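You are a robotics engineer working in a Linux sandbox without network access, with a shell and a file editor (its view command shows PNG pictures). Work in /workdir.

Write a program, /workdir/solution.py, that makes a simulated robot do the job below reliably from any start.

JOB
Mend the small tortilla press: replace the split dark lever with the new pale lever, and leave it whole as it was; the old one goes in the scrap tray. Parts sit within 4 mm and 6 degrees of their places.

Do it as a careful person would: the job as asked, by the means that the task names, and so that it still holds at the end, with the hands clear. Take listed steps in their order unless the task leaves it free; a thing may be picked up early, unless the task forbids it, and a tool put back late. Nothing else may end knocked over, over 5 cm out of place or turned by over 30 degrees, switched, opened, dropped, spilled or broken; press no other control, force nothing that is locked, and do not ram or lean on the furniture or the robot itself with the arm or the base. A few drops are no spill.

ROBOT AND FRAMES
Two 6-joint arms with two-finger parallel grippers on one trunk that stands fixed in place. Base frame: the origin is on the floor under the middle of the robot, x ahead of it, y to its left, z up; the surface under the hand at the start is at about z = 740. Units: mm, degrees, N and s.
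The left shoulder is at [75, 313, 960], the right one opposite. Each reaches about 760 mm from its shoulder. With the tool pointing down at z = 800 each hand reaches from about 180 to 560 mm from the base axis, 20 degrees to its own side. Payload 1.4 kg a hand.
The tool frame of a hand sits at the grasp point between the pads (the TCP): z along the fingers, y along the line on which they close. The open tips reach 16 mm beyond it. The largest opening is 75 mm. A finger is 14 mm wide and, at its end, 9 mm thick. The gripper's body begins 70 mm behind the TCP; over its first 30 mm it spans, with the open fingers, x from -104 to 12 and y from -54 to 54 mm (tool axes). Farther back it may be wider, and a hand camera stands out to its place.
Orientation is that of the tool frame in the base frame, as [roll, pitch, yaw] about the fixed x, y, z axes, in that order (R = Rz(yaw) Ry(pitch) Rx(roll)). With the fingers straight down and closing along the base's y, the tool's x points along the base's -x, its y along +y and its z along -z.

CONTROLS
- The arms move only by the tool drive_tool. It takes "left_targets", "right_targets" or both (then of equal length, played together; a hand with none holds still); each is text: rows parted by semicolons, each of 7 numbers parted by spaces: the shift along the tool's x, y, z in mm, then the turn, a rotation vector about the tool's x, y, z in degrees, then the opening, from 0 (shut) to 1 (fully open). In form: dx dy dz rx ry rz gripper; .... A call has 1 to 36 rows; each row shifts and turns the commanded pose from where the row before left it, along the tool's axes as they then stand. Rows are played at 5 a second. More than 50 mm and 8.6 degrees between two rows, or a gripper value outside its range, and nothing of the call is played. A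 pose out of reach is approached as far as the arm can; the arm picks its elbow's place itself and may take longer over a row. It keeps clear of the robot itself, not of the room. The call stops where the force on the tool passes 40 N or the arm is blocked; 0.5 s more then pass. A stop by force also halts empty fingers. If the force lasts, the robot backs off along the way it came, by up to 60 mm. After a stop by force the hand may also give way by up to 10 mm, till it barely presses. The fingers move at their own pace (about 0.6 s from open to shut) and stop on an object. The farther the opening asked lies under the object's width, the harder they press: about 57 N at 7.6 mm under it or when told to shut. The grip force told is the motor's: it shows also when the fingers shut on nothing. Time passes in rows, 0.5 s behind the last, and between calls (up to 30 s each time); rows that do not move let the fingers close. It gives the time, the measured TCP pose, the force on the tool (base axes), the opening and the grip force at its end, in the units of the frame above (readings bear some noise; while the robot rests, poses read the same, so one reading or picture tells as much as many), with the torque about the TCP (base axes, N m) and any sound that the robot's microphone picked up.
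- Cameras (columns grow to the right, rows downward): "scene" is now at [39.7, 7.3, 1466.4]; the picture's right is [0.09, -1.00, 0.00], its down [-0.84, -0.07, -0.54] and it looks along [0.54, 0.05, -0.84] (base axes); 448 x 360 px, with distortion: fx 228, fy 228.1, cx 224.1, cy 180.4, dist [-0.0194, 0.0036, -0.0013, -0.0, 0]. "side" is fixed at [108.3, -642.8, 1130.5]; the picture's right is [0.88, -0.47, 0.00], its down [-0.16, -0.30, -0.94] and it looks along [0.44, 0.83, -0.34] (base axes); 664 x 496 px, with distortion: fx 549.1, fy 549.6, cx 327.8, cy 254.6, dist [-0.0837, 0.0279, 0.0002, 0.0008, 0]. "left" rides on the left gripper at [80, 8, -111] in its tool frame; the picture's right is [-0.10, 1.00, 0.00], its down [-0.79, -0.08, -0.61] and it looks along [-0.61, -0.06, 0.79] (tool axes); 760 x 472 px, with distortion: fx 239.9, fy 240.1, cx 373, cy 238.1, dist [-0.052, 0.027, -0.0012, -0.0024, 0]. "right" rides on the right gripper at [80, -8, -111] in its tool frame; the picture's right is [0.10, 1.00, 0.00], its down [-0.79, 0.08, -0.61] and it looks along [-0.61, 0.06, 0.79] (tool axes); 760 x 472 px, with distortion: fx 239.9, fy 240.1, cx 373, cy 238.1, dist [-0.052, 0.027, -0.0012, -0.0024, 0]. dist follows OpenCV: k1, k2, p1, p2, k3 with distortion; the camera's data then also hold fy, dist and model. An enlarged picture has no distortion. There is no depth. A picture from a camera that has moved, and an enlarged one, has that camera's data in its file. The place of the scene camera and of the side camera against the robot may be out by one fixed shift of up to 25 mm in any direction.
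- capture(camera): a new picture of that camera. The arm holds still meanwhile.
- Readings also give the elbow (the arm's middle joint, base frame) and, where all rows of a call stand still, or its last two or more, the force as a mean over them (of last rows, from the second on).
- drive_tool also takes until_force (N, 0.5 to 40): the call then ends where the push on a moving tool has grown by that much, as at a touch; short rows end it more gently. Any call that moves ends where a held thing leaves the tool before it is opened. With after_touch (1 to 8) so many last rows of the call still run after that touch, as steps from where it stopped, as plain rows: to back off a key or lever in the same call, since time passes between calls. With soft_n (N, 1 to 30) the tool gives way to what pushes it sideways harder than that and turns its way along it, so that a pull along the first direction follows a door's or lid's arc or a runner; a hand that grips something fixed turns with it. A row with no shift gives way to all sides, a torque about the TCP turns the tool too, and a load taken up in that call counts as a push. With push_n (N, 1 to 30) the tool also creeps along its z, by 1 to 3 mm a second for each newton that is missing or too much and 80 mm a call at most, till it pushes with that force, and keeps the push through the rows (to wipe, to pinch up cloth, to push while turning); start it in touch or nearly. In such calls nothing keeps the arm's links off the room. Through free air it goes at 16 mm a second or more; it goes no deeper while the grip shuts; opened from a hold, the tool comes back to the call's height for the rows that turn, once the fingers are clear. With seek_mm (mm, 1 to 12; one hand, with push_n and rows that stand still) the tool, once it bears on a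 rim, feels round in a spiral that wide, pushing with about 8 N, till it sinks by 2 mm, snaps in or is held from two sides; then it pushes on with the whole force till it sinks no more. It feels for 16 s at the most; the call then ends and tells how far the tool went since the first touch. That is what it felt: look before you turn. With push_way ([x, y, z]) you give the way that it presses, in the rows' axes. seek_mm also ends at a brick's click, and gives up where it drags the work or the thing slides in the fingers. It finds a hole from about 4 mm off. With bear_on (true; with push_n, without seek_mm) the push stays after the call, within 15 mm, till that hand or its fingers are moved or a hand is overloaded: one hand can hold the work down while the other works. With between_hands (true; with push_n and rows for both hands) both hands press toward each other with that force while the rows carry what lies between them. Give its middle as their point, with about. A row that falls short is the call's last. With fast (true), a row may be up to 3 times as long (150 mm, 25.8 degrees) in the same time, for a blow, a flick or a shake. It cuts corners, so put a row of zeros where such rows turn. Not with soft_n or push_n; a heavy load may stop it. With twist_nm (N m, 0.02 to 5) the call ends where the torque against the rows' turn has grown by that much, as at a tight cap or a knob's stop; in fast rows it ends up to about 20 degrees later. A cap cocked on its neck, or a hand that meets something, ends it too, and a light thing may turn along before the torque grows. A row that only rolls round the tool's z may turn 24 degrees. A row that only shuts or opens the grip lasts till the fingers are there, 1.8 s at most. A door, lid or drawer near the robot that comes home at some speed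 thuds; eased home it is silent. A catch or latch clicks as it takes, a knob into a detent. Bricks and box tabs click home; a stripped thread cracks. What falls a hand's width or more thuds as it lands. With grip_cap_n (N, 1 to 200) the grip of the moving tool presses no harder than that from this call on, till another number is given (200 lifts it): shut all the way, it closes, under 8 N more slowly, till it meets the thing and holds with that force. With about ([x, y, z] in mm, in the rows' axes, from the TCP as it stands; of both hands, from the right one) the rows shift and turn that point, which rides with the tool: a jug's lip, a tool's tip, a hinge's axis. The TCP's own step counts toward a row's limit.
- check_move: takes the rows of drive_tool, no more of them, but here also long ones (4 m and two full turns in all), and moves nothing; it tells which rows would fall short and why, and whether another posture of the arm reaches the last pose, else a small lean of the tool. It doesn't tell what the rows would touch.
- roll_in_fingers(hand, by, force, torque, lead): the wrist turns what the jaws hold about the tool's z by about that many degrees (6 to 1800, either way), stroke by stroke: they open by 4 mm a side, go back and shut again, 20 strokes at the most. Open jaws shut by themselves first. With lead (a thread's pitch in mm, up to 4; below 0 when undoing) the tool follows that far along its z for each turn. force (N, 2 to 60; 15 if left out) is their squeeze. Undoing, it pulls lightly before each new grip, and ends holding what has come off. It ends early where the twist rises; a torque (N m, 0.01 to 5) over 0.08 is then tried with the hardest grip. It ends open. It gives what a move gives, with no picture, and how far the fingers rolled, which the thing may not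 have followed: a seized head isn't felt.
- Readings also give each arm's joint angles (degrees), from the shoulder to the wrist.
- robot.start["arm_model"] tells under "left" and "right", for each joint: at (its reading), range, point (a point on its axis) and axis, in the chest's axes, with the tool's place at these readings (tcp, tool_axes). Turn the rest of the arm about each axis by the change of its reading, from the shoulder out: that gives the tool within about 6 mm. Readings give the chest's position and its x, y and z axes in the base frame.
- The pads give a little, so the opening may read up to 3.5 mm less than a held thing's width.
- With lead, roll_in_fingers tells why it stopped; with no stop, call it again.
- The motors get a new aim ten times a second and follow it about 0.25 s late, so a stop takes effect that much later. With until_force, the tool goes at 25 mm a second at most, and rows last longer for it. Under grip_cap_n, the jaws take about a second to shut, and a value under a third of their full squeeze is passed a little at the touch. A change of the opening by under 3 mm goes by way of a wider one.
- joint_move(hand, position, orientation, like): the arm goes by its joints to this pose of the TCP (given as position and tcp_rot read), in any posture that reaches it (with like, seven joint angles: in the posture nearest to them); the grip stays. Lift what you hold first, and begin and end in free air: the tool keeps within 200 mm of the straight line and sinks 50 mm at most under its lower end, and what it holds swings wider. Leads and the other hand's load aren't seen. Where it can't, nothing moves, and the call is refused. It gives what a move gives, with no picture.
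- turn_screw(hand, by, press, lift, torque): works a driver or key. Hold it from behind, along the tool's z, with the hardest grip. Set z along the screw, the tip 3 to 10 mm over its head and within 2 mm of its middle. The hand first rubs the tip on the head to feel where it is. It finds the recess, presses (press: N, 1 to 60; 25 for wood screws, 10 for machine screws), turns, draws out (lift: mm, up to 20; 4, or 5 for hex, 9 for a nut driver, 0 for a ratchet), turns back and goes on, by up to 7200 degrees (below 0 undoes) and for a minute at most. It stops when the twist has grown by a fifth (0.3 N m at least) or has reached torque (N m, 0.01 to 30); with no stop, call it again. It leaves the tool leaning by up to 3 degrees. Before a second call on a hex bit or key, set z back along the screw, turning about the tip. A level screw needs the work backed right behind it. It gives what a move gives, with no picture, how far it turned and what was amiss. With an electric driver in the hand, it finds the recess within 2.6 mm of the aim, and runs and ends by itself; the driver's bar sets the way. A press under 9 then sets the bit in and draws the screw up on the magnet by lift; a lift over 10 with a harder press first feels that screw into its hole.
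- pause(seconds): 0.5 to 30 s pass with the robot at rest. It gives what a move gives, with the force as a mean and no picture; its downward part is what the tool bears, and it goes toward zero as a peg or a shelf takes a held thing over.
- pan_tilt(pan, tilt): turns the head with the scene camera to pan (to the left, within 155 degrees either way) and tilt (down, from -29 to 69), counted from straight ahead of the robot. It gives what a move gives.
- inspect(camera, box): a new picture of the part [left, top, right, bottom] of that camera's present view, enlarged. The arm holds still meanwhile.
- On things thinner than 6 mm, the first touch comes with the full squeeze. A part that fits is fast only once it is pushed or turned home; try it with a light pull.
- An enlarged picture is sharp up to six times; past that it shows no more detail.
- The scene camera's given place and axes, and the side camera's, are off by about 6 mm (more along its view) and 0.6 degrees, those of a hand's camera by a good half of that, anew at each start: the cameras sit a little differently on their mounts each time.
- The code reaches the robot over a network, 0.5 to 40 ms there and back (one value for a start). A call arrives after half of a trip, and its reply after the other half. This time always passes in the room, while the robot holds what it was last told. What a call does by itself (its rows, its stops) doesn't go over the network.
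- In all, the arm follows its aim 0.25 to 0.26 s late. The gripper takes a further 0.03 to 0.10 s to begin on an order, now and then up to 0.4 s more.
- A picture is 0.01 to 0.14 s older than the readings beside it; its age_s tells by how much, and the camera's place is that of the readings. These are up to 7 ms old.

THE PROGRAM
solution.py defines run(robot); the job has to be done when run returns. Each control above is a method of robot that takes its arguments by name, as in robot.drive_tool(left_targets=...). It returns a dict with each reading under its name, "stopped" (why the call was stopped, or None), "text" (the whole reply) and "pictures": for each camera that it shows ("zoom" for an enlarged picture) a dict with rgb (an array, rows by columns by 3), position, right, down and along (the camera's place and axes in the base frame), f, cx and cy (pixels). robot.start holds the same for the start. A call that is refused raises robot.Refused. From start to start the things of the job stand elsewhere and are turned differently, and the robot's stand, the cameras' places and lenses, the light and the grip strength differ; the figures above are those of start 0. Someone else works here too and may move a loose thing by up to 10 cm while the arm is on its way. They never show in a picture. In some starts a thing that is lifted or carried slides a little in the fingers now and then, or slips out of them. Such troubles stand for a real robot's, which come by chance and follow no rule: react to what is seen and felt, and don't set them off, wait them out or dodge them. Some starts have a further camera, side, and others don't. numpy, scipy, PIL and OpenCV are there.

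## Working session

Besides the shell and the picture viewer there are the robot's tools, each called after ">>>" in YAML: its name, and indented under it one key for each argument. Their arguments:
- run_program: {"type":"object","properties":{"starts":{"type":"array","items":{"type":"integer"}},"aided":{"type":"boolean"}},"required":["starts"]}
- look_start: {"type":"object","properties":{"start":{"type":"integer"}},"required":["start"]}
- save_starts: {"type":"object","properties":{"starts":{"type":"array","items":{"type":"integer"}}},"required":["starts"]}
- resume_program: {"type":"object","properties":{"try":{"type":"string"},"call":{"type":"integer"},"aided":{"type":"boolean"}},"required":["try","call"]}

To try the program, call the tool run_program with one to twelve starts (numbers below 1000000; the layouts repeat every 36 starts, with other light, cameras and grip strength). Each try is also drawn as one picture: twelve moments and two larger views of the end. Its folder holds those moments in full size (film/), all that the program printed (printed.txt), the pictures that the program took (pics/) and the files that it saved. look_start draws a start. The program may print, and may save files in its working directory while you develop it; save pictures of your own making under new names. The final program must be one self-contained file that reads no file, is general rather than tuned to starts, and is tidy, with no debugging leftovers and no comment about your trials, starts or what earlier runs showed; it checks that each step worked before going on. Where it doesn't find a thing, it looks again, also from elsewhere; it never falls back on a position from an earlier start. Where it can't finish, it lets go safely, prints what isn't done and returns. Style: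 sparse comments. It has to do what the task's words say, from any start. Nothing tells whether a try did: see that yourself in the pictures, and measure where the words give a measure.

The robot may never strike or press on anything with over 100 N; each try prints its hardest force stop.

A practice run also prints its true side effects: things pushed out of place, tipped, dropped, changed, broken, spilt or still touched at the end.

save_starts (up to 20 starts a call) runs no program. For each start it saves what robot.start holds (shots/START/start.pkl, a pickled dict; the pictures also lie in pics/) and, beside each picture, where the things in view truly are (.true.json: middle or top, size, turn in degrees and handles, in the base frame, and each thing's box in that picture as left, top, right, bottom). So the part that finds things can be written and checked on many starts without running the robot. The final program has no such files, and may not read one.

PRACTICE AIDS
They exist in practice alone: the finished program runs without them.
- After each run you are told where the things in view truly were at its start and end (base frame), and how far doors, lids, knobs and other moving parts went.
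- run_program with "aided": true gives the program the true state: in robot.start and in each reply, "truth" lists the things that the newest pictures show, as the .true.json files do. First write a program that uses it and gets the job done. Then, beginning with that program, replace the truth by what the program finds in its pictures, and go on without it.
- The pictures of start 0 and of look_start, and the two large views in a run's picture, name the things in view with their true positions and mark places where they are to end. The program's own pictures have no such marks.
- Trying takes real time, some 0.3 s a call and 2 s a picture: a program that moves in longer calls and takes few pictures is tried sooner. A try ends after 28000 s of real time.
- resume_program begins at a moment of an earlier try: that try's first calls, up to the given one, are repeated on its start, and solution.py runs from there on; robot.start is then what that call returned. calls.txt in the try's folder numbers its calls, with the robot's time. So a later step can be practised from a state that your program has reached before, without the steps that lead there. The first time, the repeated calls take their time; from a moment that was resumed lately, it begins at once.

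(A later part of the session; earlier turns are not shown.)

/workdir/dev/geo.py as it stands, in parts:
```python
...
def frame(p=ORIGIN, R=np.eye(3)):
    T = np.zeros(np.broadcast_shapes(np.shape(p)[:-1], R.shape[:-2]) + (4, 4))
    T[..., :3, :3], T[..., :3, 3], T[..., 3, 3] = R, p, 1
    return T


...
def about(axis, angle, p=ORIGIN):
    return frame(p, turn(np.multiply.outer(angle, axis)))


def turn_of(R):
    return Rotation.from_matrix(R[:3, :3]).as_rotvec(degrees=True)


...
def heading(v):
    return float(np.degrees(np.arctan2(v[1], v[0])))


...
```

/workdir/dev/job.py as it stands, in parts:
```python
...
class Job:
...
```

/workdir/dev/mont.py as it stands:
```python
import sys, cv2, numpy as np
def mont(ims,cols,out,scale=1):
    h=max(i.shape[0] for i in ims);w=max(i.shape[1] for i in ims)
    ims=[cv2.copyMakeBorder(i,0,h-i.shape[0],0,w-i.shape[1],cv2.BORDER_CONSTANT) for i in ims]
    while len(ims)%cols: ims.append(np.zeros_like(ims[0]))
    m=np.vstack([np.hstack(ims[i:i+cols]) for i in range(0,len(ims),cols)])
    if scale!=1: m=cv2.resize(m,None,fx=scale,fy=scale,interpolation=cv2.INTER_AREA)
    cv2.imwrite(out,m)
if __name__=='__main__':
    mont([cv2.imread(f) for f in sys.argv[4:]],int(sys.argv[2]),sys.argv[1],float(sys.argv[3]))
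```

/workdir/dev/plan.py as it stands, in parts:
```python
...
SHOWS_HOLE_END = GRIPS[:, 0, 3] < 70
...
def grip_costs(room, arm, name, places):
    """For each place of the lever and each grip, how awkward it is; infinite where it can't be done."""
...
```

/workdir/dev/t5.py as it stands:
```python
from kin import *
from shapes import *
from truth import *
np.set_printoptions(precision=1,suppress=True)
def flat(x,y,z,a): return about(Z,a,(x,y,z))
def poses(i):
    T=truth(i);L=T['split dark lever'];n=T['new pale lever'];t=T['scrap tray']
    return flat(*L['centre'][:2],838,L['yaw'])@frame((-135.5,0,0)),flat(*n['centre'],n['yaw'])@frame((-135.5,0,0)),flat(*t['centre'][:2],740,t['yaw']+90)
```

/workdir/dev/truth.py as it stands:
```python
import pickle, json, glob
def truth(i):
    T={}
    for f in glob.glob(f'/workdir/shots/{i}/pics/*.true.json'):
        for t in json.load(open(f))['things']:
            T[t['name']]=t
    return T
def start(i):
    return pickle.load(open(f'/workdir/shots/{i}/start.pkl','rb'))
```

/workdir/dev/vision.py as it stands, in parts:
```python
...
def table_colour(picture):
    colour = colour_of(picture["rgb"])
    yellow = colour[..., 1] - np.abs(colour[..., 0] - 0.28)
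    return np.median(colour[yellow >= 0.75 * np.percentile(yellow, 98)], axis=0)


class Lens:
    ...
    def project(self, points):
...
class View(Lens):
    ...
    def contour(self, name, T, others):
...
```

```bash
cd /workdir/runs/014_start30; sed -n '/draw_pin/,$p' log.txt | cut -c1-190
```

```text
   38  14 draw_pin
   38  14   look_at_pin
   48  17       #4 press q0.76 c0.59 d -1.7 0.1 -0.0 0.2 -0.0 0.2
   48  17       #4 pin q0.87 c0.54 d 0.4 -0.8 -1.8 -4.1 -0.0 -0.9
   48  17       #4 old q0.84 c0.84 d 0.4 0.2 -0.0 0.0 -0.0 0.0
   48  17     fork out 0.7 pin 0.4 -0.8 -1.8 -4.1 -0.0 -0.9 old 0.4 0.2 -0.0 0.0 -0.0 0.0 tcp [  0.8 -31.5  62. ] moved 2.3
   48  17   grasp_knob
   53  20     #5 press q0.78 c0.72 d 2.5 -0.5 0.8 -0.4 0.1 -0.2
   61  28     settle 1.0 [0.9 0.3 0.4] F [0.3, -1.1, 0.8]
   61  29       #6 press q0.79 c0.71 d -1.3 -0.1 0.2 0.0 -0.1 0.1
   61  29       #6 pin q0.96 c0.62 d -0.3 -0.0 1.3 3.2 -0.0 0.7
   61  29       #6 old q0.87 c0.19 d 0.0 0.1 0.4 -0.0 0.0 0.0
   61  29     fork out 0.7 pin 0.1 -0.7 -0.5 -1.0 -0.1 -0.2 old 0.4 0.3 0.4 -0.0 -0.0 0.0 tcp [  0.3 -58.3   8.3] moved 1.4
   66  33     settle 0.8 [0.5 0.5 0.2] F [-0.8, 1.0, 0.6]
   66  34       #7 press q0.83 c0.70 d 0.8 -0.5 0.4 0.0 -0.1 -0.2
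   66  34       #7 pin q0.94 c0.79 d -0.0 -0.0 0.1 0.2 -0.0 0.0
   66  34       #7 old q0.86 c0.11 d -0.3 0.1 0.1 -0.0 0.0 0.0
   66  34     fork out 0.7 pin 0.0 -0.7 -0.4 -0.7 -0.1 -0.1 old 0.1 0.4 0.4 -0.0 -0.0 0.1 tcp [ -1.3 -58.4   6.5] moved 1.7
   73  41     settle 0.5 [-0.3 -0.1 -0.4] F [1.2, -1.1, 1.0]
   73  42       #8 press q0.84 c0.71 d -1.2 0.6 0.1 0.0 0.0 0.2
   73  42       #8 pin q0.92 c0.78 d 0.1 -0.1 -0.2 -0.4 0.0 -0.2
   73  42       #8 old q0.86 c0.17 d 0.3 -0.0 0.0 -0.0 0.0 0.0
   73  42     fork out 0.8 pin 0.1 -0.8 -0.6 -1.1 -0.1 -0.3 old 0.4 0.3 0.5 -0.1 0.0 0.1 tcp [  1.  -59.3   7.8] moved 1.9
   76  43     fingers 0 23.0 18.2
   76  43   slide_pin [15, 38, 56.5]
   79  45     settle 0.7 [ 0.6 -0.4 -0.1] F [2.4, 0.6, -0.3]
   79  46       #9 press q0.78 c0.64 d 0.9 -0.9 -0.1 -0.2 -0.0 -0.2
   79  46       #9 pin q0.93 c0.81 d -0.0 -0.0 -0.0 -0.4 -0.0 0.2
   79  46       #9 old q0.79 c0.19 d -6.8 -0.1 0.0 0.0 0.0 0.0
   79  46     fork out 15.6 pin 0.5 -15.6 -0.8 -0.8 -0.2 0.1 old -6.4 0.2 0.5 -0.0 0.0 0.1 tcp [  0.5 -73.3   6.6] moved 2.2
   85  50     settle 1.2 [ 1.1 -0.5  0.2] F [-0.3, 0.9, 1.2]
   85  51       #10 press q0.72 c0.58 d -0.5 -2.2 0.4 -0.2 -0.7 0.1
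   85  51       #10 pin q0.56 c0.84 d 0.2 0.1 -0.9 3.7 -0.0 0.8
   85  51       #10 old q0.27 c0.23 d 0.1 -0.2 -0.7 0.0 -0.1 0.0
   85  51     fork out 38.4 pin 0.7 -38.5 -1.8 3.7 -0.5 0.9 old -6.4 0.2 0.5 -0.0 0.0 0.1 tcp [  0.9 -94.3   4.9] moved 2.3
   90  54     settle 0.7 [ 0.3 -0.7 -0. ] F [-0.1, 0.8, -0.3]
   90  55       #11 press q0.77 c0.52 d 1.1 1.9 -0.2 0.3 0.6 -0.0
   90  55       #11 pin q0.89 c0.74 d -0.7 0.0 1.5 -2.6 -0.0 -1.3
   90  55       #11 old q0.61 c0.24 d -4.8 -0.1 -0.2 -0.0 -0.0 0.0
   90  55     fork out 56.7 pin -0.0 -56.7 1.3 -2.6 -0.2 -1.3 old -11.2 0.1 0.4 -0.0 0.0 0.2 tcp [  -1.2 -113.9   10.8] moved 2.2
   90  55   let_knob_go
   92  56     fingers 34 33.6 0.1
   93  57     fingers 54.0 54.2 0.1
   95  58   look_at_pin
   99  61       #12 press q0.71 c0.63 d -0.9 1.6 -2.5 0.2 0.2 -0.1
   99  61       #12 pin q0.87 c0.52 d 0.2 1.7 -5.0 8.7 -0.0 0.4
   99  61       #12 old q0.85 c0.78 d 11.3 -0.5 -0.5 -0.0 -0.1 0.2
   99  61     fork out 54.9 pin 0.3 -55.2 -3.8 6.1 -0.3 -0.9 old 0.1 -0.4 -0.1 -0.1 -0.1 0.3 tcp [  2.6 -62.1  66. ] moved 2.0
   99  61 draw_pin
   99  61   look_at_pin
  102  64       #13 press q0.71 c0.63 d -0.4 0.3 -0.3 -0.0 0.0 0.0
  102  64       #13 pin q0.87 c0.52 d -0.0 0.1 -0.1 0.1 -0.0 -0.1
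  102  64       #13 old q0.84 c0.76 d -0.1 0.0 -0.1 -0.0 -0.0 -0.0
  102  64     fork out 54.9 pin 0.2 -55.1 -3.8 6.2 -0.3 -1.0 old 0.0 -0.4 -0.2 -0.1 -0.2 0.3 tcp [  2.4 -62.2  63.4] moved 0.7
  102  64   grasp_knob
  107  67     #14 press q0.77 c0.54 d 2.0 -2.1 1.7 -0.4 0.1 0.3
  110  69     settle 0.7 [-0.   0.6 -0. ] F [0.8, 1.8, 0.0]
  110  70       #15 press q0.92 c0.54 d -0.5 0.6 0.2 0.2 -0.3 -0.4
  110  70       #15 pin q0.78 c0.80 d -0.0 0.0 0.8 -1.5 0.0 -0.0
  110  70       #15 old q0.57 c0.14 d 0.0 0.0 0.6 -0.0 0.2 -0.0
  110  70     fork out 55.0 pin 0.2 -55.2 -3.0 4.7 -0.3 -1.0 old 0.0 -0.3 0.4 -0.1 0.0 0.3 tcp [  -0.1 -114.1   -2.9] moved 1.7
  117  77     settle 2.4 [ 0.4 -1.9 -1.4] F [-0.8, 2.3, 0.4]
  117  78       #16 press q0.83 c0.56 d -0.1 -0.1 0.2 -0.0 0.1 0.1
  117  78       #16 pin q0.74 c0.73 d -0.1 -0.0 -0.1 0.1 0.0 -0.2
  117  78       #16 old q0.96 c0.11 d -2.0 -0.2 0.1 -0.0 0.0 0.1
  117  78     fork out 55.0 pin 0.1 -55.2 -3.1 4.8 -0.3 -1.2 old -2.0 -0.5 0.4 -0.1 0.1 0.4 tcp [   0.9 -114.8   -0.5] moved 0.7
  120  80     settle 1.6 [ 1.1 -1.1 -0.2] F [-1.6, 2.1, 1.4]
  120  81       #17 press q0.84 c0.55 d -0.0 0.1 -0.3 0.1 -0.0 0.0
  120  81       #17 pin q0.81 c0.75 d -0.0 -0.0 0.0 -0.1 0.0 -0.1
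  120  81       #17 old q0.57 c0.21 d 12.0 -0.2 0.0 -0.0 0.0 0.1
  120  81     fork out 55.0 pin 0.0 -55.2 -3.0 4.7 -0.3 -1.3 old 10.0 -0.6 0.4 -0.1 0.1 0.4 tcp [  -0.  -114.5   -1.2] moved 0.2
  123  82     fingers 0 22.9 20.0
  123  82   slide_pin [56.5]
  128  86     settle 1.6 [ 1.3 -0.8 -0.6] F [-0.8, 2.4, -0.7]
  128  87       #18 press q0.85 c0.52 d 0.2 -0.2 -0.0 -0.0 -0.0 -0.1
  128  87       #18 pin q0.71 c0.74 d 0.6 -0.0 -0.3 0.5 -0.0 1.0
  128  87       #18 old q0.56 c0.24 d -6.0 -0.1 -0.1 0.0 -0.0 -0.0
  128  87     fork out 57.9 pin 1.6 -57.9 -0.9 0.3 0.1 0.8 old 4.0 -0.7 0.4 -0.0 0.1 0.4 tcp [   2.2 -116.5    6.2] moved 0.8
  128  87   let_knob_go
  130  88     fingers 34 33.9 0.1
  132  89     fingers 54.0 54.0 0.0
  133  90   look_at_pin
  137  93       #19 press q0.72 c0.68 d -1.7 1.6 -2.1 0.2 0.1 -0.1
  137  93       #19 pin q0.86 c0.47 d -0.2 -0.5 -5.6 9.2 0.0 -0.4
  137  93       #19 old q0.83 c0.79 d -3.8 -0.0 -0.3 -0.0 -0.1 0.0
  137  93     fork out 57.7 pin 1.4 -58.3 -6.5 9.6 0.2 0.4 old 0.2 -0.8 0.1 -0.0 -0.0 0.4 tcp [  1.5 -59.1  68.4] moved 2.5
  137  93 move_lever old
  137  93   plan left x 62.0 tw 0 p 30 from [435.  310.4 838.1] -58 to [ 338.4 -138.   758. ] 0 True
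  137  93   pick left old
  144  96       #20 press q0.79 c0.88 d -0.2 1.8 0.7 0.9 0.2 -0.1
  144  96       #20 pin q0.88 c0.33 d 0.9 -3.8 -0.2 0.3 0.0 1.4
  144  96       #20 old q0.91 c0.81 d -1.0 -0.3 0.4 0.0 0.2 -0.0
  144  96     fork out 61.3 pin 2.2 -62.0 -7.4 9.9 0.1 1.7 old -0.7 -1.0 0.5 -0.0 0.1 0.4 tcp [43.4 -1.5 63.4] moved 2.0
  147  99       #21 press q0.83 c0.87 d 0.4 -0.6 0.4 0.1 -0.1 -0.3
  147  99       #21 pin q0.84 c0.32 d -0.1 0.6 0.5 -0.7 0.0 -0.1
  147  99       #21 old q0.91 c0.86 d 0.2 0.2 0.3 -0.0 0.1 0.0
  147  99     fork out 60.9 pin 2.1 -61.5 -6.8 9.2 0.1 1.6 old -0.5 -0.9 0.8 -0.0 0.2 0.4 tcp [60.7  1.  39.5] moved 2.0
  150 101     settle 1.2 [-0.5  0.7 -0.8] F [0.2, 1.2, 0.6]
  152 102     fingers 0 27.4 52.2
  154 104       #22 old q0.95 c0.83 d 0.7 -0.3 -0.7 -0.1 -0.0 0.1
  154 104     hold [61.4  0.2  9.6] pitch 30.1 w 27.4 on press -2.1 -2.5 38.5 -0.2 0.7 0.3
  154 104   scrap left
  160 106       #23 old q0.94 c0.85 d -0.0 -0.0 2.3 0.0 3.0 -0.0
  160 106     hold [61.   0.3 10.4] pitch 33.1 w 27.4 on press 294.0 -381.6 -6.3 -1.7 4.0 57.6
  160 106     #23 tray q0.72 c0.67 d 14.7 -0.5 1.4 -0.0 0.3 -0.5
  160 106     lay left
  164 108         #24 old q0.97 c0.85 d 0.2 0.0 -0.2 0.0 -0.0 -0.0
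  164 108       hold [60.7  0.3 10.6] pitch 33.1 w 27.4 on press 335.9 -300.4 -43.0 0.0 2.0 58.1
  169 112       settle 3.1 [-0.1  2.9  0.9] F [-4.3, 9.8, -0.1]
  169 112       release left
  170 113         fingers 36 36.3 0.1
  172 114         fingers 54.0 54.4 0.1
  174 115 move_lever new
  174 115   plan left x 62.0 tw 0 p 17 from [291.2  -4.1 754. ] -8 to [436.7 311.5 838. ] -59 True
  174 115   pick left new
  180 118     #25 new q0.87 c0.85 d -0.4 0.2 0.8 -0.0 0.2 -0.5
  183 121     #26 new q0.91 c0.86 d -0.4 -0.1 0.6 -0.0 0.2 -0.0
  189 126     settle 1.9 [ 0.3 -1.4 -1.3] F [-0.6, 0.9, 0.1]
  190 127     fingers 0 27.5 53.1
  193 129       #27 new q0.85 c0.66 d -0.5 -0.7 1.3 -0.0 -0.5 0.5
  193 129     hold [61.9  0.2  7.4] pitch 16.7 w 27.5 on press 190.4 -290.5 -43.2 0.4 1.0 50.4
  193 129   seat left
  199 132       #28 new q0.85 c0.68 d -0.0 -0.0 -0.3 -0.1 -0.1 -0.0
  199 132     hold [61.9  0.2  7.6] pitch 16.6 w 27.5 on press -22.5 -3.7 51.2 -0.5 0.8 0.2
  199 132     #28 press q0.72 c0.81 d -0.2 -0.8 -0.7 -0.2 -0.1 0.2
  206 137     settle 0.6 [ 0.6 -0.1 -0.2] F [0.8, -0.6, -0.8]
  206 138       #29 new q0.85 c0.63 d -0.1 0.0 0.1 -0.0 0.0 -0.0
  206 138     hold [62.   0.2  7.6] pitch 16.7 w 27.5 on press -1.0 0.1 38.4 0.0 0.3 -0.2
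  206 138     #29 press q0.78 c0.86 d -0.8 1.0 0.4 0.0 0.0 0.1
  210 142     settle 1.9 [-0.7 -1.7  0.7] F [1.1, -1.0, -0.3]
  210 143       #30 new q0.85 c0.69 d -0.0 0.0 0.0 -0.0 0.0 0.0
  210 143     hold [62.   0.2  7.6] pitch 16.7 w 27.5 on press 0.5 -1.2 37.7 -0.1 0.2 -0.4
  210 143     #30 press q0.77 c0.86 d 0.8 -0.4 -0.3 -0.0 -0.1 -0.1
  212 145     settle 0.7 [ 0.4 -0.4  0.5] F [0.7, -0.5, -0.1]
  212 146       #31 new q0.86 c0.67 d 0.0 -0.0 0.0 -0.0 0.0 -0.0
  212 146     hold [62.   0.2  7.6] pitch 16.7 w 27.5 on press -0.5 -0.2 37.7 0.0 0.2 -0.2
  212 146     #31 press q0.78 c0.87 d -0.5 0.4 -0.1 0.0 0.0 0.1
  219 151     settle 6.8 [-2.6 -3.3 -5.3] F [-0.6, 0.9, 2.2]
  219 152       #32 new q0.87 c0.80 d -0.5 -0.0 5.7 -0.0 6.6 -0.1
  219 152     hold [61.9  0.3  9.1] pitch 23.3 w 27.5 on press 0.1 -3.9 33.4 -0.0 6.6 0.4
  219 152     #32 press q0.78 c0.85 d 0.9 -0.7 -0.0 -0.0 0.1 -0.2
  225 156     settle 3.6 [-2.4 -2.2 -1.6] F [2.4, 0.2, 2.3]
  225 157       #33 new q0.90 c0.75 d -0.9 0.0 10.2 -0.0 9.2 -0.1
  225 157     hold [62.2  0.4  9. ] pitch 32.5 w 27.6 on press 0.3 -2.5 34.6 -0.2 9.2 0.2
  225 157     #33 press q0.85 c0.86 d 0.0 0.4 0.0 0.1 -0.1 -0.1
  231 161     settle 3.2 [-2.4 -2.  -0.4] F [-0.7, 0.2, 1.2]
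  231 162       #34 new q0.85 c0.74 d -0.6 -0.0 11.5 -0.0 10.5 -0.0
  231 162     hold [62.2  0.4  9. ] pitch 43.1 w 27.6 on press 0.9 -2.0 35.0 -0.4 10.4 -0.1
  231 162     #34 press q0.79 c0.73 d 0.1 0.5 0.4 0.1 0.3 0.0
  238 166     settle 3.3 [-3.2 -0.7  0.3] F [0.8, 0.7, 2.3]
  238 167       #35 new q0.97 c0.71 d -0.7 -0.1 11.2 0.1 8.8 0.0
  238 167     hold [62.4  0.4  7.5] pitch 51.9 w 27.6 on press 1.6 -1.1 34.5 -0.3 8.3 0.3
  238 167     #35 press q0.82 c0.71 d -0.5 0.4 0.2 0.2 -0.1 0.0
  238 167     !! seat Trouble("the lever doesn't go between the cheeks")
```

```bash
cd /workdir/runs/014_start30; python3 ../../dev/mont.py /tmp/m.png 2 1 d023.jpg d019.jpg d031.jpg d032.jpg; cd ../../dev; cat > t17.py <<'E'
import pickle,sys,numpy as np
np.set_printoptions(precision=2,suppress=True,linewidth=220,formatter={'float':lambda v:'%6.2f'%v})
M=pickle.load(open(sys.argv[1]+'/moves.pkl','rb'))
for m in M:
    if len(m['aims']) and float(sys.argv[2])<=m['t']<=float(sys.argv[3]):
        a=m['aims'][-1]
        print('%3.0f %s'%(m['t'],m['hand'][0]),len(m['aims']),'want',(m['goal']-m['q0']) if m['goal'] is not None else ' '*43,'got',m['q1']-m['q0'],'lag',a-m['q1'])
E
python3 t17.py ../runs/014_start30 48 76;  python3 t17.py ../runs/014_start30 199 219
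```

```text
 52 l 11 want [-11.75 -17.04  32.49 -34.84  19.58  -4.20] got [-11.99 -16.85  33.00 -35.09  19.56  -4.38] lag [ -0.23   0.91   0.60  -1.09   0.99  -0.50]
 53 l 1 want                                             got [ -0.01   0.01  -0.04   0.04   0.01  -0.01] lag [  0.01  -0.01   0.04  -0.04  -0.01   0.01]
 55 l 5 want [  0.09   4.46   2.26  -6.76  -0.23   0.01] got [  0.28   4.58   2.72  -7.15  -0.30   0.01] lag [  0.26   0.88   0.38  -0.81  -0.91   0.01]
 56 l 1 want [ -0.20  -0.12  -0.46   0.38   0.07   0.01] got [ -0.29  -0.13  -0.09   0.11   0.02  -0.02] lag [ -0.26  -1.30  -1.71   1.53   0.05   0.03]
 57 l 1 want [  0.09   0.01  -0.37   0.28   0.05   0.03] got [  0.19   0.03  -0.21   0.19   0.01  -0.01] lag [  0.25  -0.02  -1.73   1.51   0.04   0.04]
 58 l 1 want [ -0.09  -0.02  -0.16   0.09   0.04   0.04] got [ -0.23   0.01  -0.66   0.40   0.02   0.00] lag [ -0.16  -0.03  -1.16   1.17   0.02   0.04]
 58 l 1 want [  0.14  -0.03   0.50  -0.30   0.02   0.04] got [  0.31  -0.01   0.07  -0.06  -0.00   0.01] lag [  0.12  -0.02   1.07  -1.20   0.02   0.03]
 59 l 1 want [ -0.17  -0.02   0.43  -0.24   0.02   0.03] got [ -0.18   0.01  -0.00   0.10  -0.04   0.05] lag [ -0.22  -0.03   1.22  -1.44   0.06  -0.02]
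 60 l 1 want [  0.01  -0.03   0.43  -0.34   0.06  -0.02] got [  0.01   0.04   0.57  -0.45   0.02  -0.06] lag [  0.00  -0.06   0.84  -1.19   0.04   0.04]
 61 l 1 want                                             got [  0.01   0.04  -0.05   0.05   0.04  -0.09] lag [ -0.01  -0.04   0.05  -0.05  -0.04   0.09]
 63 l 4 want [ -1.41  -0.50   2.56  -4.05   3.11  -0.60] got [ -1.02  -0.36   2.49  -3.87   2.82  -0.42] lag [ -0.61  -1.41   0.97  -1.42   1.27  -0.74]
 64 l 1 want [ -0.39  -0.14   0.08  -0.18   0.29  -0.17] got [ -0.25  -0.10   0.12  -0.18   0.32   0.10] lag [ -0.41  -1.40   0.90  -1.35   1.12  -0.27]
 65 l 1 want [ -0.14  -0.05  -0.04  -0.00  -0.03  -0.27] got [ -0.16   0.08  -0.13   0.18  -0.00  -0.03] lag [ -0.32  -0.13   0.08  -0.18  -0.03  -0.24]
 66 l 1 want                                             got [  0.02  -0.01   0.01  -0.01  -0.01   0.02] lag [ -0.02   0.01  -0.01   0.01   0.01  -0.02]
 68 l 1 want [ -0.23  -0.24   0.30  -0.52   0.17  -0.24] got [ -0.01  -0.07   0.43  -0.81  -0.03   0.06] lag [ -0.55  -1.54   0.79  -1.06   1.34  -0.29]
 69 l 1 want [ -0.22  -0.16  -0.13   0.29   0.20  -0.29] got [ -0.13  -0.06  -0.48   0.18   0.39  -0.09] lag [ -0.50  -1.59  -1.01   1.40   1.08  -0.87]
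 70 l 1 want [ -0.09  -0.11   0.35   0.11  -0.19  -0.20] got [ -0.30  -0.02   0.32   0.20  -0.08  -0.01] lag [ -0.25  -1.75   0.88   1.27  -1.05  -0.19]
 70 l 1 want [  0.21  -0.09   0.04  -0.09  -0.11  -0.19] got [  0.24  -0.66   0.07  -0.22   0.04   0.04] lag [  0.19  -1.28  -0.03  -1.04  -0.16  -0.23]
 71 l 1 want [ -0.03   0.57  -0.03   0.13  -0.16  -0.23] got [  0.06   0.33  -0.06   0.18  -0.61   0.07] lag [ -0.09   1.14   0.03   1.25  -0.55  -0.31]
 72 l 1 want [ -0.09   0.24   0.03  -0.05   0.45  -0.31] got [ -0.15   0.12   0.04  -0.01   0.32  -0.12] lag [ -0.29   1.16  -0.01  -0.04   1.29  -0.98]
 73 l 1 want                                             got [  0.09  -0.03   0.01  -0.03  -0.04   0.09] lag [ -0.09   0.03  -0.01   0.03   0.04  -0.09]
199 l 1 want                                             got [ -0.24  -0.04   0.01   0.08   0.09  -0.04] lag [  0.24   0.04  -0.01  -0.08  -0.09   0.04]
202 l 7 want [ -1.95   3.32  -1.94  -2.63  -0.15  -2.12] got [ -2.13   3.41  -1.12  -2.63  -0.08  -2.03] lag [ -0.15   0.87  -1.57  -1.58  -1.35  -0.60]
203 l 2 want [  0.18  -0.09  -0.82  -0.00  -0.07  -0.08] got [  0.25  -0.46  -0.14  -0.06   0.13  -0.09] lag [  0.53  -2.45  -1.61   0.06  -0.20   0.00]
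204 l 1 want [ -0.07   0.37  -0.68   0.06  -0.20   0.00] got [ -0.28   0.20  -0.21   0.18  -0.13   0.06] lag [ -0.05   1.08  -1.62  -0.12  -1.39  -0.06]
205 l 1 want [  0.20   0.17  -0.47  -0.12  -0.07  -0.06] got [  0.33   0.25  -0.56  -0.03   0.01   0.05] lag [  0.43   0.94  -1.34  -1.68  -0.08  -0.11]
206 l 1 want                                             got [ -0.14  -0.06   0.04   0.09   0.07   0.07] lag [  0.14   0.06  -0.04  -0.09  -0.07  -0.07]
207 l 1 want [  0.19  -0.03   0.00  -0.20  -0.15  -0.15] got [  0.12   0.01   0.09  -0.18  -0.07  -0.09] lag [  0.55  -0.04  -0.09  -1.80  -1.44  -0.06]
208 l 1 want [  0.07  -0.04  -0.09  -0.02  -0.08  -0.06] got [  0.06   0.01  -0.04   0.04  -0.01   0.06] lag [  0.53  -0.05  -1.42  -0.06  -0.07  -0.12]
209 l 1 want [  0.01  -0.05  -0.05  -0.06  -0.07  -0.12] got [ -0.21  -0.13   0.07  -0.02   0.06  -0.03] lag [  0.22  -2.51  -0.12  -0.05  -0.13  -0.09]
210 l 1 want                                             got [ -0.05   0.08  -0.00   0.02  -0.07   0.07] lag [  0.05  -0.08   0.00  -0.02   0.07  -0.07]
212 l 1 want [  0.16  -0.03   0.00  -0.21  -0.13  -0.14] got [  0.21   0.02  -0.01  -0.18  -0.00  -0.12] lag [  0.54  -0.05   0.01  -1.81  -1.53  -0.02]
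212 l 1 want                                             got [ -0.14   0.01   0.03   0.04   0.07   0.07] lag [  0.14  -0.01  -0.03  -0.04  -0.07  -0.07]
214 l 4 want [  0.16   0.90   2.27  -3.35  -0.12  -0.14] got [  0.15   0.06   1.51  -1.26   0.01  -0.17] lag [  0.56   1.81   1.78  -3.89  -0.12   0.03]
216 l 3 want [  0.01   0.84   0.76  -2.09  -0.12   0.03] got [ -0.26  -0.04   0.54  -0.86  -0.24  -0.13] lag [  0.27   2.08   1.48  -3.46  -1.46   0.16]
217 l 2 want [  0.27   0.87   0.21  -1.23   0.12   0.16] got [  0.26   0.09  -0.07  -0.15   0.59  -0.66] lag [  0.57   2.28   1.68  -3.83   1.41   0.81]
218 l 2 want [  0.01   0.79   0.28  -1.08  -0.47   0.81] got [ -0.28  -0.01   0.31  -0.52  -0.47   0.08] lag [  0.29   2.65   1.53  -3.31  -1.51   1.85]
219 l 1 want                                             got [ -0.11  -0.11   0.03   0.04   0.16  -0.11] lag [  0.11   0.11  -0.03  -0.04  -0.16   0.11]
```

View /tmp/m.png

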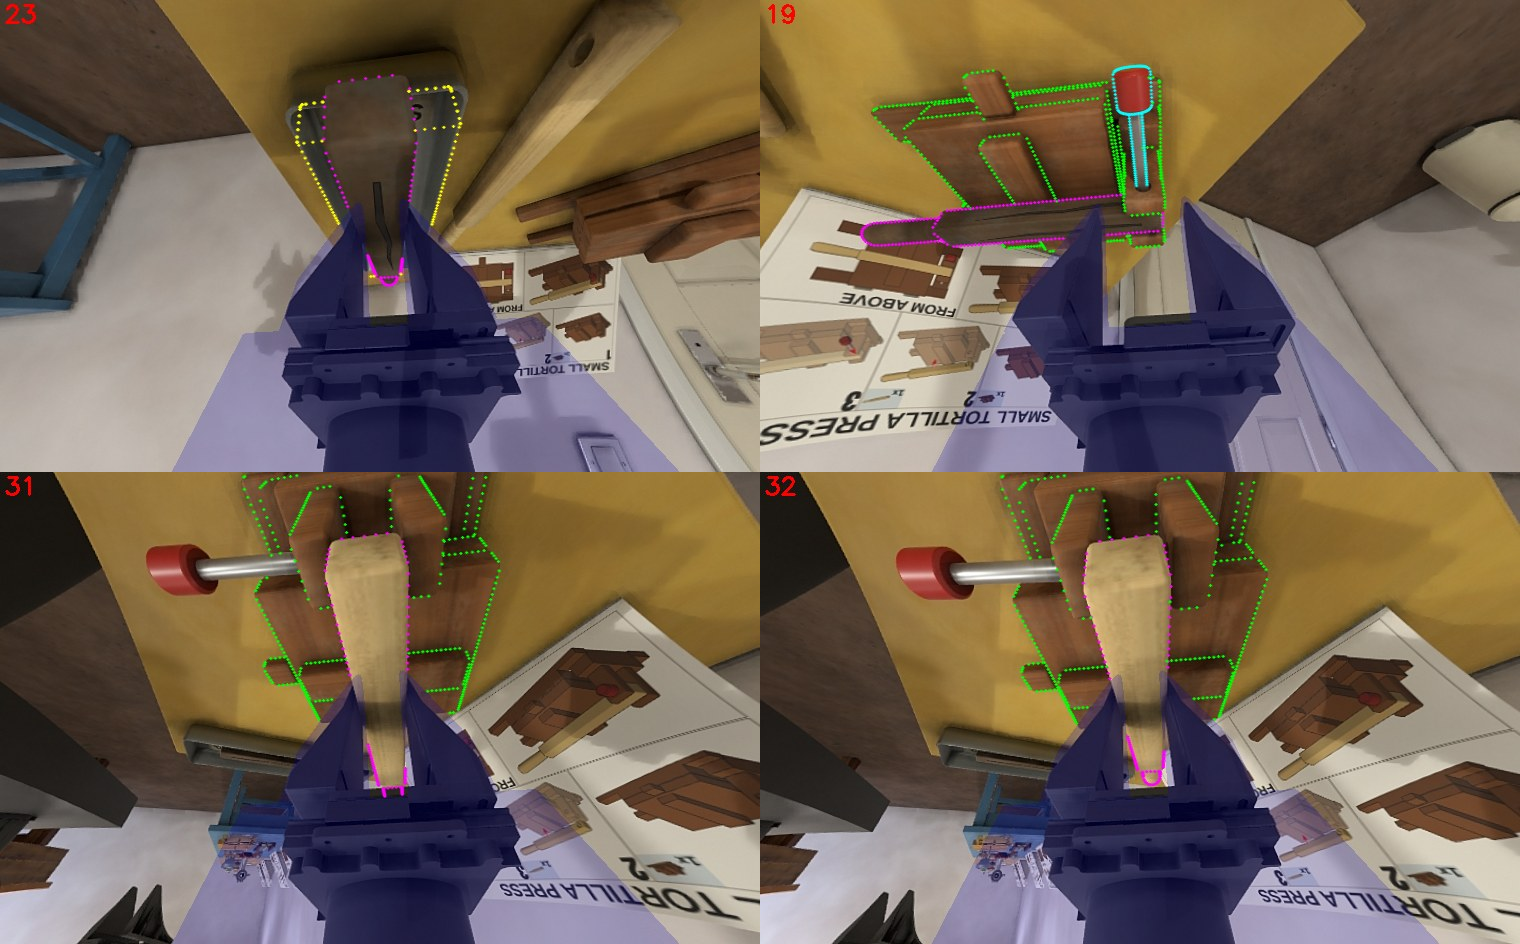

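```bash
cd /workdir/dev; cat > t18.py <<'E'
from job import *
from t5 import poses
from truth import start
np.set_printoptions(precision=0, suppress=True, linewidth=200)
class Fake:
    def __init__(s,st): s.start=st
    def pan_tilt(s,**k): pass
def entry(axis,a,at): return frame(at)@about(axis,a)@frame(X*16)
for i in range(36):
    j=Job(Fake(start(i)));P,N,Tr=poses(i);m=j.room;m.at.update(press=P,tray=Tr)
    o=f'{i:2d} {P[:2,3]} {heading(P[:,0]):4.0f}'
    for a in j.arms:
        c0=grip_costs(m,a,'new',P[None])[0]
        cy=np.maximum(grip_costs(m,a,'new',np.array([P@entry(Z,s,(26,0,3)) for s in (-10,10)])).min(0),c0)
        cr=np.maximum(grip_costs(m,a,'new',np.array([P@entry(X,s,(-16,0,36)) for s in (-12,12)])).min(0),c0)
        o+=' | '+a.hand[0]
        for c in (c0,cy,cr): o+='  %4.1f %4.1f'%(c.min(),c[SHOWS_HOLE_END].min())
    print(o)
E
python3 t18.py
```

```text
 0 [523. 261.] -110 | l   0.9  1.3   0.9  1.8   0.9  1.3 | r   1.1  inf   1.1  inf   1.1  inf
 1 [474. 224.]  -54 | l   0.9  1.3   1.1  1.8   0.9  1.3 | r   inf  inf   inf  inf   inf  inf
 2 [405. 194.] -125 | l   0.9  1.3   0.9  1.8   0.9  1.3 | r   0.9  1.3   0.9  1.8   0.9  1.3
 3 [504. 294.] -111 | l   0.9  1.3   0.9  1.8   0.9  1.3 | r   1.8  inf   1.8  inf   1.8  inf
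 4 [457. 248.]  -93 | l   0.9  1.3   0.9  1.8   0.9  1.3 | r   1.0  inf   1.0  inf   1.0  inf
 5 [472. 143.]  -64 | l   1.0  1.3   1.2  1.8   1.0  1.3 | r   inf  inf   inf  inf   inf  inf
 6 [492. 296.]  -93 | l   0.9  1.3   0.9  1.8   0.9  1.3 | r   inf  inf   inf  inf   inf  inf
 7 [426. 121.] -104 | l   0.9  1.3   0.9  1.8   0.9  1.3 | r   0.9  1.3   0.9  1.8   0.9  1.3
 8 [426. 277.]  -40 | l   0.9  1.3   0.9  1.8   0.9  1.3 | r   inf  inf   inf  inf   inf  inf
 9 [475. 175.]  -80 | l   0.9  1.3   0.9  1.8   0.9  1.3 | r   2.0  inf   2.0  inf   2.0  inf
10 [499. 273.]  -59 | l   1.0  1.3   1.1  1.8   1.0  1.3 | r   inf  inf   inf  inf   inf  inf
11 [375. 104.]  -56 | l   0.9  1.3   0.9  1.8   0.9  1.3 | r   1.8  1.9   1.8  1.9   1.8  1.9
12 [368. 174.]  -89 | l   0.9  1.3   0.9  1.8   0.9  1.3 | r   0.9  1.3   0.9  1.8   0.9  1.3
13 [500. 170.]  -72 | l   1.1  1.3   1.2  1.8   1.1  1.3 | r   inf  inf   inf  inf   inf  inf
14 [419. 131.]  -83 | l   0.9  1.3   0.9  1.8   0.9  1.3 | r   0.9  1.3   0.9  1.8   0.9  1.3
15 [555. 282.] -112 | l   0.9  1.3   1.2  1.8   0.9  1.3 | r   2.5  inf   2.5  inf   2.5  inf
16 [422. 289.]  -93 | l   0.9  1.3   0.9  1.8   0.9  1.3 | r   1.0  inf   1.0  inf   1.0  inf
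17 [447. 261.]  -78 | l   0.9  1.3   0.9  1.8   0.9  1.3 | r   inf  inf   inf  inf   inf  inf
18 [456. 161.]  -50 | l   1.0  1.3   1.1  1.8   1.0  1.3 | r   inf  inf   inf  inf   inf  inf
19 [425. 188.]  -84 | l   0.9  1.3   0.9  1.8   0.9  1.3 | r   0.9  2.2   0.9  2.6   0.9  2.2
20 [472. 269.] -147 | l   0.9  1.3   0.9  1.8   0.9  1.3 | r   1.0  inf   1.0  inf   1.0  inf
21 [411. 179.]  -42 | l   0.9  1.3   0.9  1.8   0.9  1.3 | r   inf  inf   inf  inf   inf  inf
22 [586. 175.] -124 | l   3.8  3.8   3.8  3.8   3.8  3.8 | r   0.9  inf   0.9  inf   0.9  inf
23 [512. 332.]  -84 | l   0.9  1.3   0.9  1.8   0.9  1.3 | r   inf  inf   inf  inf   inf  inf
24 [581. 300.] -101 | l   inf  inf   inf  inf   inf  inf | r   inf  inf   inf  inf   inf  inf
25 [459. 305.]  -60 | l   0.9  1.3   0.9  1.8   0.9  1.3 | r   inf  inf   inf  inf   inf  inf
26 [482. 193.] -138 | l   0.9  1.3   0.9  1.8   0.9  1.3 | r   0.9  1.6   0.9  1.9   0.9  2.2
27 [504. 299.]  -83 | l   0.9  1.3   0.9  1.8   0.9  1.3 | r   inf  inf   inf  inf   inf  inf
28 [443. 179.]  -73 | l   0.9  1.3   0.9  1.8   0.9  1.3 | r   2.8  inf   2.8  inf   2.8  inf
29 [412. 313.]  -57 | l   0.9  1.3   0.9  1.8   0.9  1.3 | r   inf  inf   inf  inf   inf  inf
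30 [432. 297.]  -58 | l   0.9  1.3   0.9  1.8   0.9  1.3 | r   inf  inf   inf  inf   inf  inf
31 [475. 242.]  -74 | l   0.9  1.3   0.9  1.8   0.9  1.3 | r   inf  inf   inf  inf   inf  inf
32 [519. 222.]  -97 | l   0.9  1.3   0.9  1.8   0.9  1.3 | r   1.8  inf   1.8  inf   1.8  inf
33 [348. 198.]  -62 | l   0.9  1.3   0.9  1.8   0.9  1.3 | r   1.2  2.2   1.2  2.6   1.2  2.2
34 [424. 153.]  -87 | l   0.9  1.3   0.9  1.8   0.9  1.3 | r   0.9  1.3   0.9  1.8   0.9  1.3
35 [342. 181.]  -83 | l   0.9  1.3   0.9  1.8   0.9  1.3 | r   0.9  1.3   0.9  1.8   0.9  1.3
```

```bash
cd /workdir/dev; cat > rv.py <<'E'
from job import *
import pickle
from mont import mont
from t5 import poses
np.set_printoptions(precision=1, suppress=True, linewidth=200)
def load(run,n):
    import glob
    d=pickle.load(open(glob.glob(f'/workdir/runs/{run:03d}_*')[0]+f'/d{n:03d}.pkl','rb'))
    p=dict(rgb=cv2.imdecode(d['png'],1),f=d['f'],fy=d['fy'],cx=d['cx'],cy=d['cy'],dist=d['dist'])
    tc=d['tc'][2] if d['pose'][2,3]>1300 else table_colour(p)
    v=View(p,d['pose'],tc);v.hidden=np.unpackbits(d['hidden'])[:v.hidden.size].reshape(v.hidden.shape)*np.uint8(255)
    return v,d
def draw(v,items,k=1,box=None):
    im=cv2.resize(v.rgb[:,:,::-1],None,fx=k,fy=k,interpolation=cv2.INTER_CUBIC)
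    for name,T,c,*o in items:
        for u in v.project(v.contour(name,T,o[0] if o else {})[0]): cv2.circle(im,tuple(np.round(((u+.5)*k-.5)*8).astype(int)),8,c,-1,cv2.LINE_AA,3)
    return im if box is None else im[box[1]*k:box[3]*k,box[0]*k:box[2]*k]
def s6(T): return np.r_[T[:3,3],turn_of(T)]
E
cat > t19.py <<'E'
from rv import *
P,N,Tr=poses(30);ims=[]
for n,k,box in ((1,4,(250,100,400,300)),(23,3,(270,30,480,300)),(24,3,(240,20,500,300))):
    v,d=load(14,n);_,e=load(14,23);off=frame(e['at']['press'][:3,3]-P[:3,3]);print(off[:3,3],s6(d['T']),s6(off@Tr))
    ims.append(draw(v,[('tray',off@Tr,(0,255,0))],k,box))
mont(ims,3,'/tmp/m.png')
from truth import truth
print(truth(30)['scrap tray'],truth(30)['mend tray'])
E
python3 t19.py
```

```text
[ 4.5 14.6  0. ] [431.4 305.8 838.    0.    0.  -54. ] [ 466.5 -135.4  740.     0.     0.     0. ]
[ 4.5 14.6  0. ] [ 262.7 -137.7  829.3    0.4    1.1   -1.2] [ 466.5 -135.4  740.     0.     0.     0. ]
[ 4.5 14.6  0. ] [ 353.5 -131.5  795.2    0.9    1.7   -0.6] [ 466.5 -135.4  740.     0.     0.     0. ]
{'name': 'scrap tray', 'centre': [462.0, -150.0, 757.0], 'size': [105.0, 360.0, 35.0], 'yaw': -90.0, 'tilt': 0, 'foot_top_z': [740.0, 775.0], 'box': [-150, 177, 151, 335]} {'name': 'mend tray', 'top': [462.0, -150.0, 744.0], 'size': [99.0, 354.0], 'yaw': -90.0}
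```

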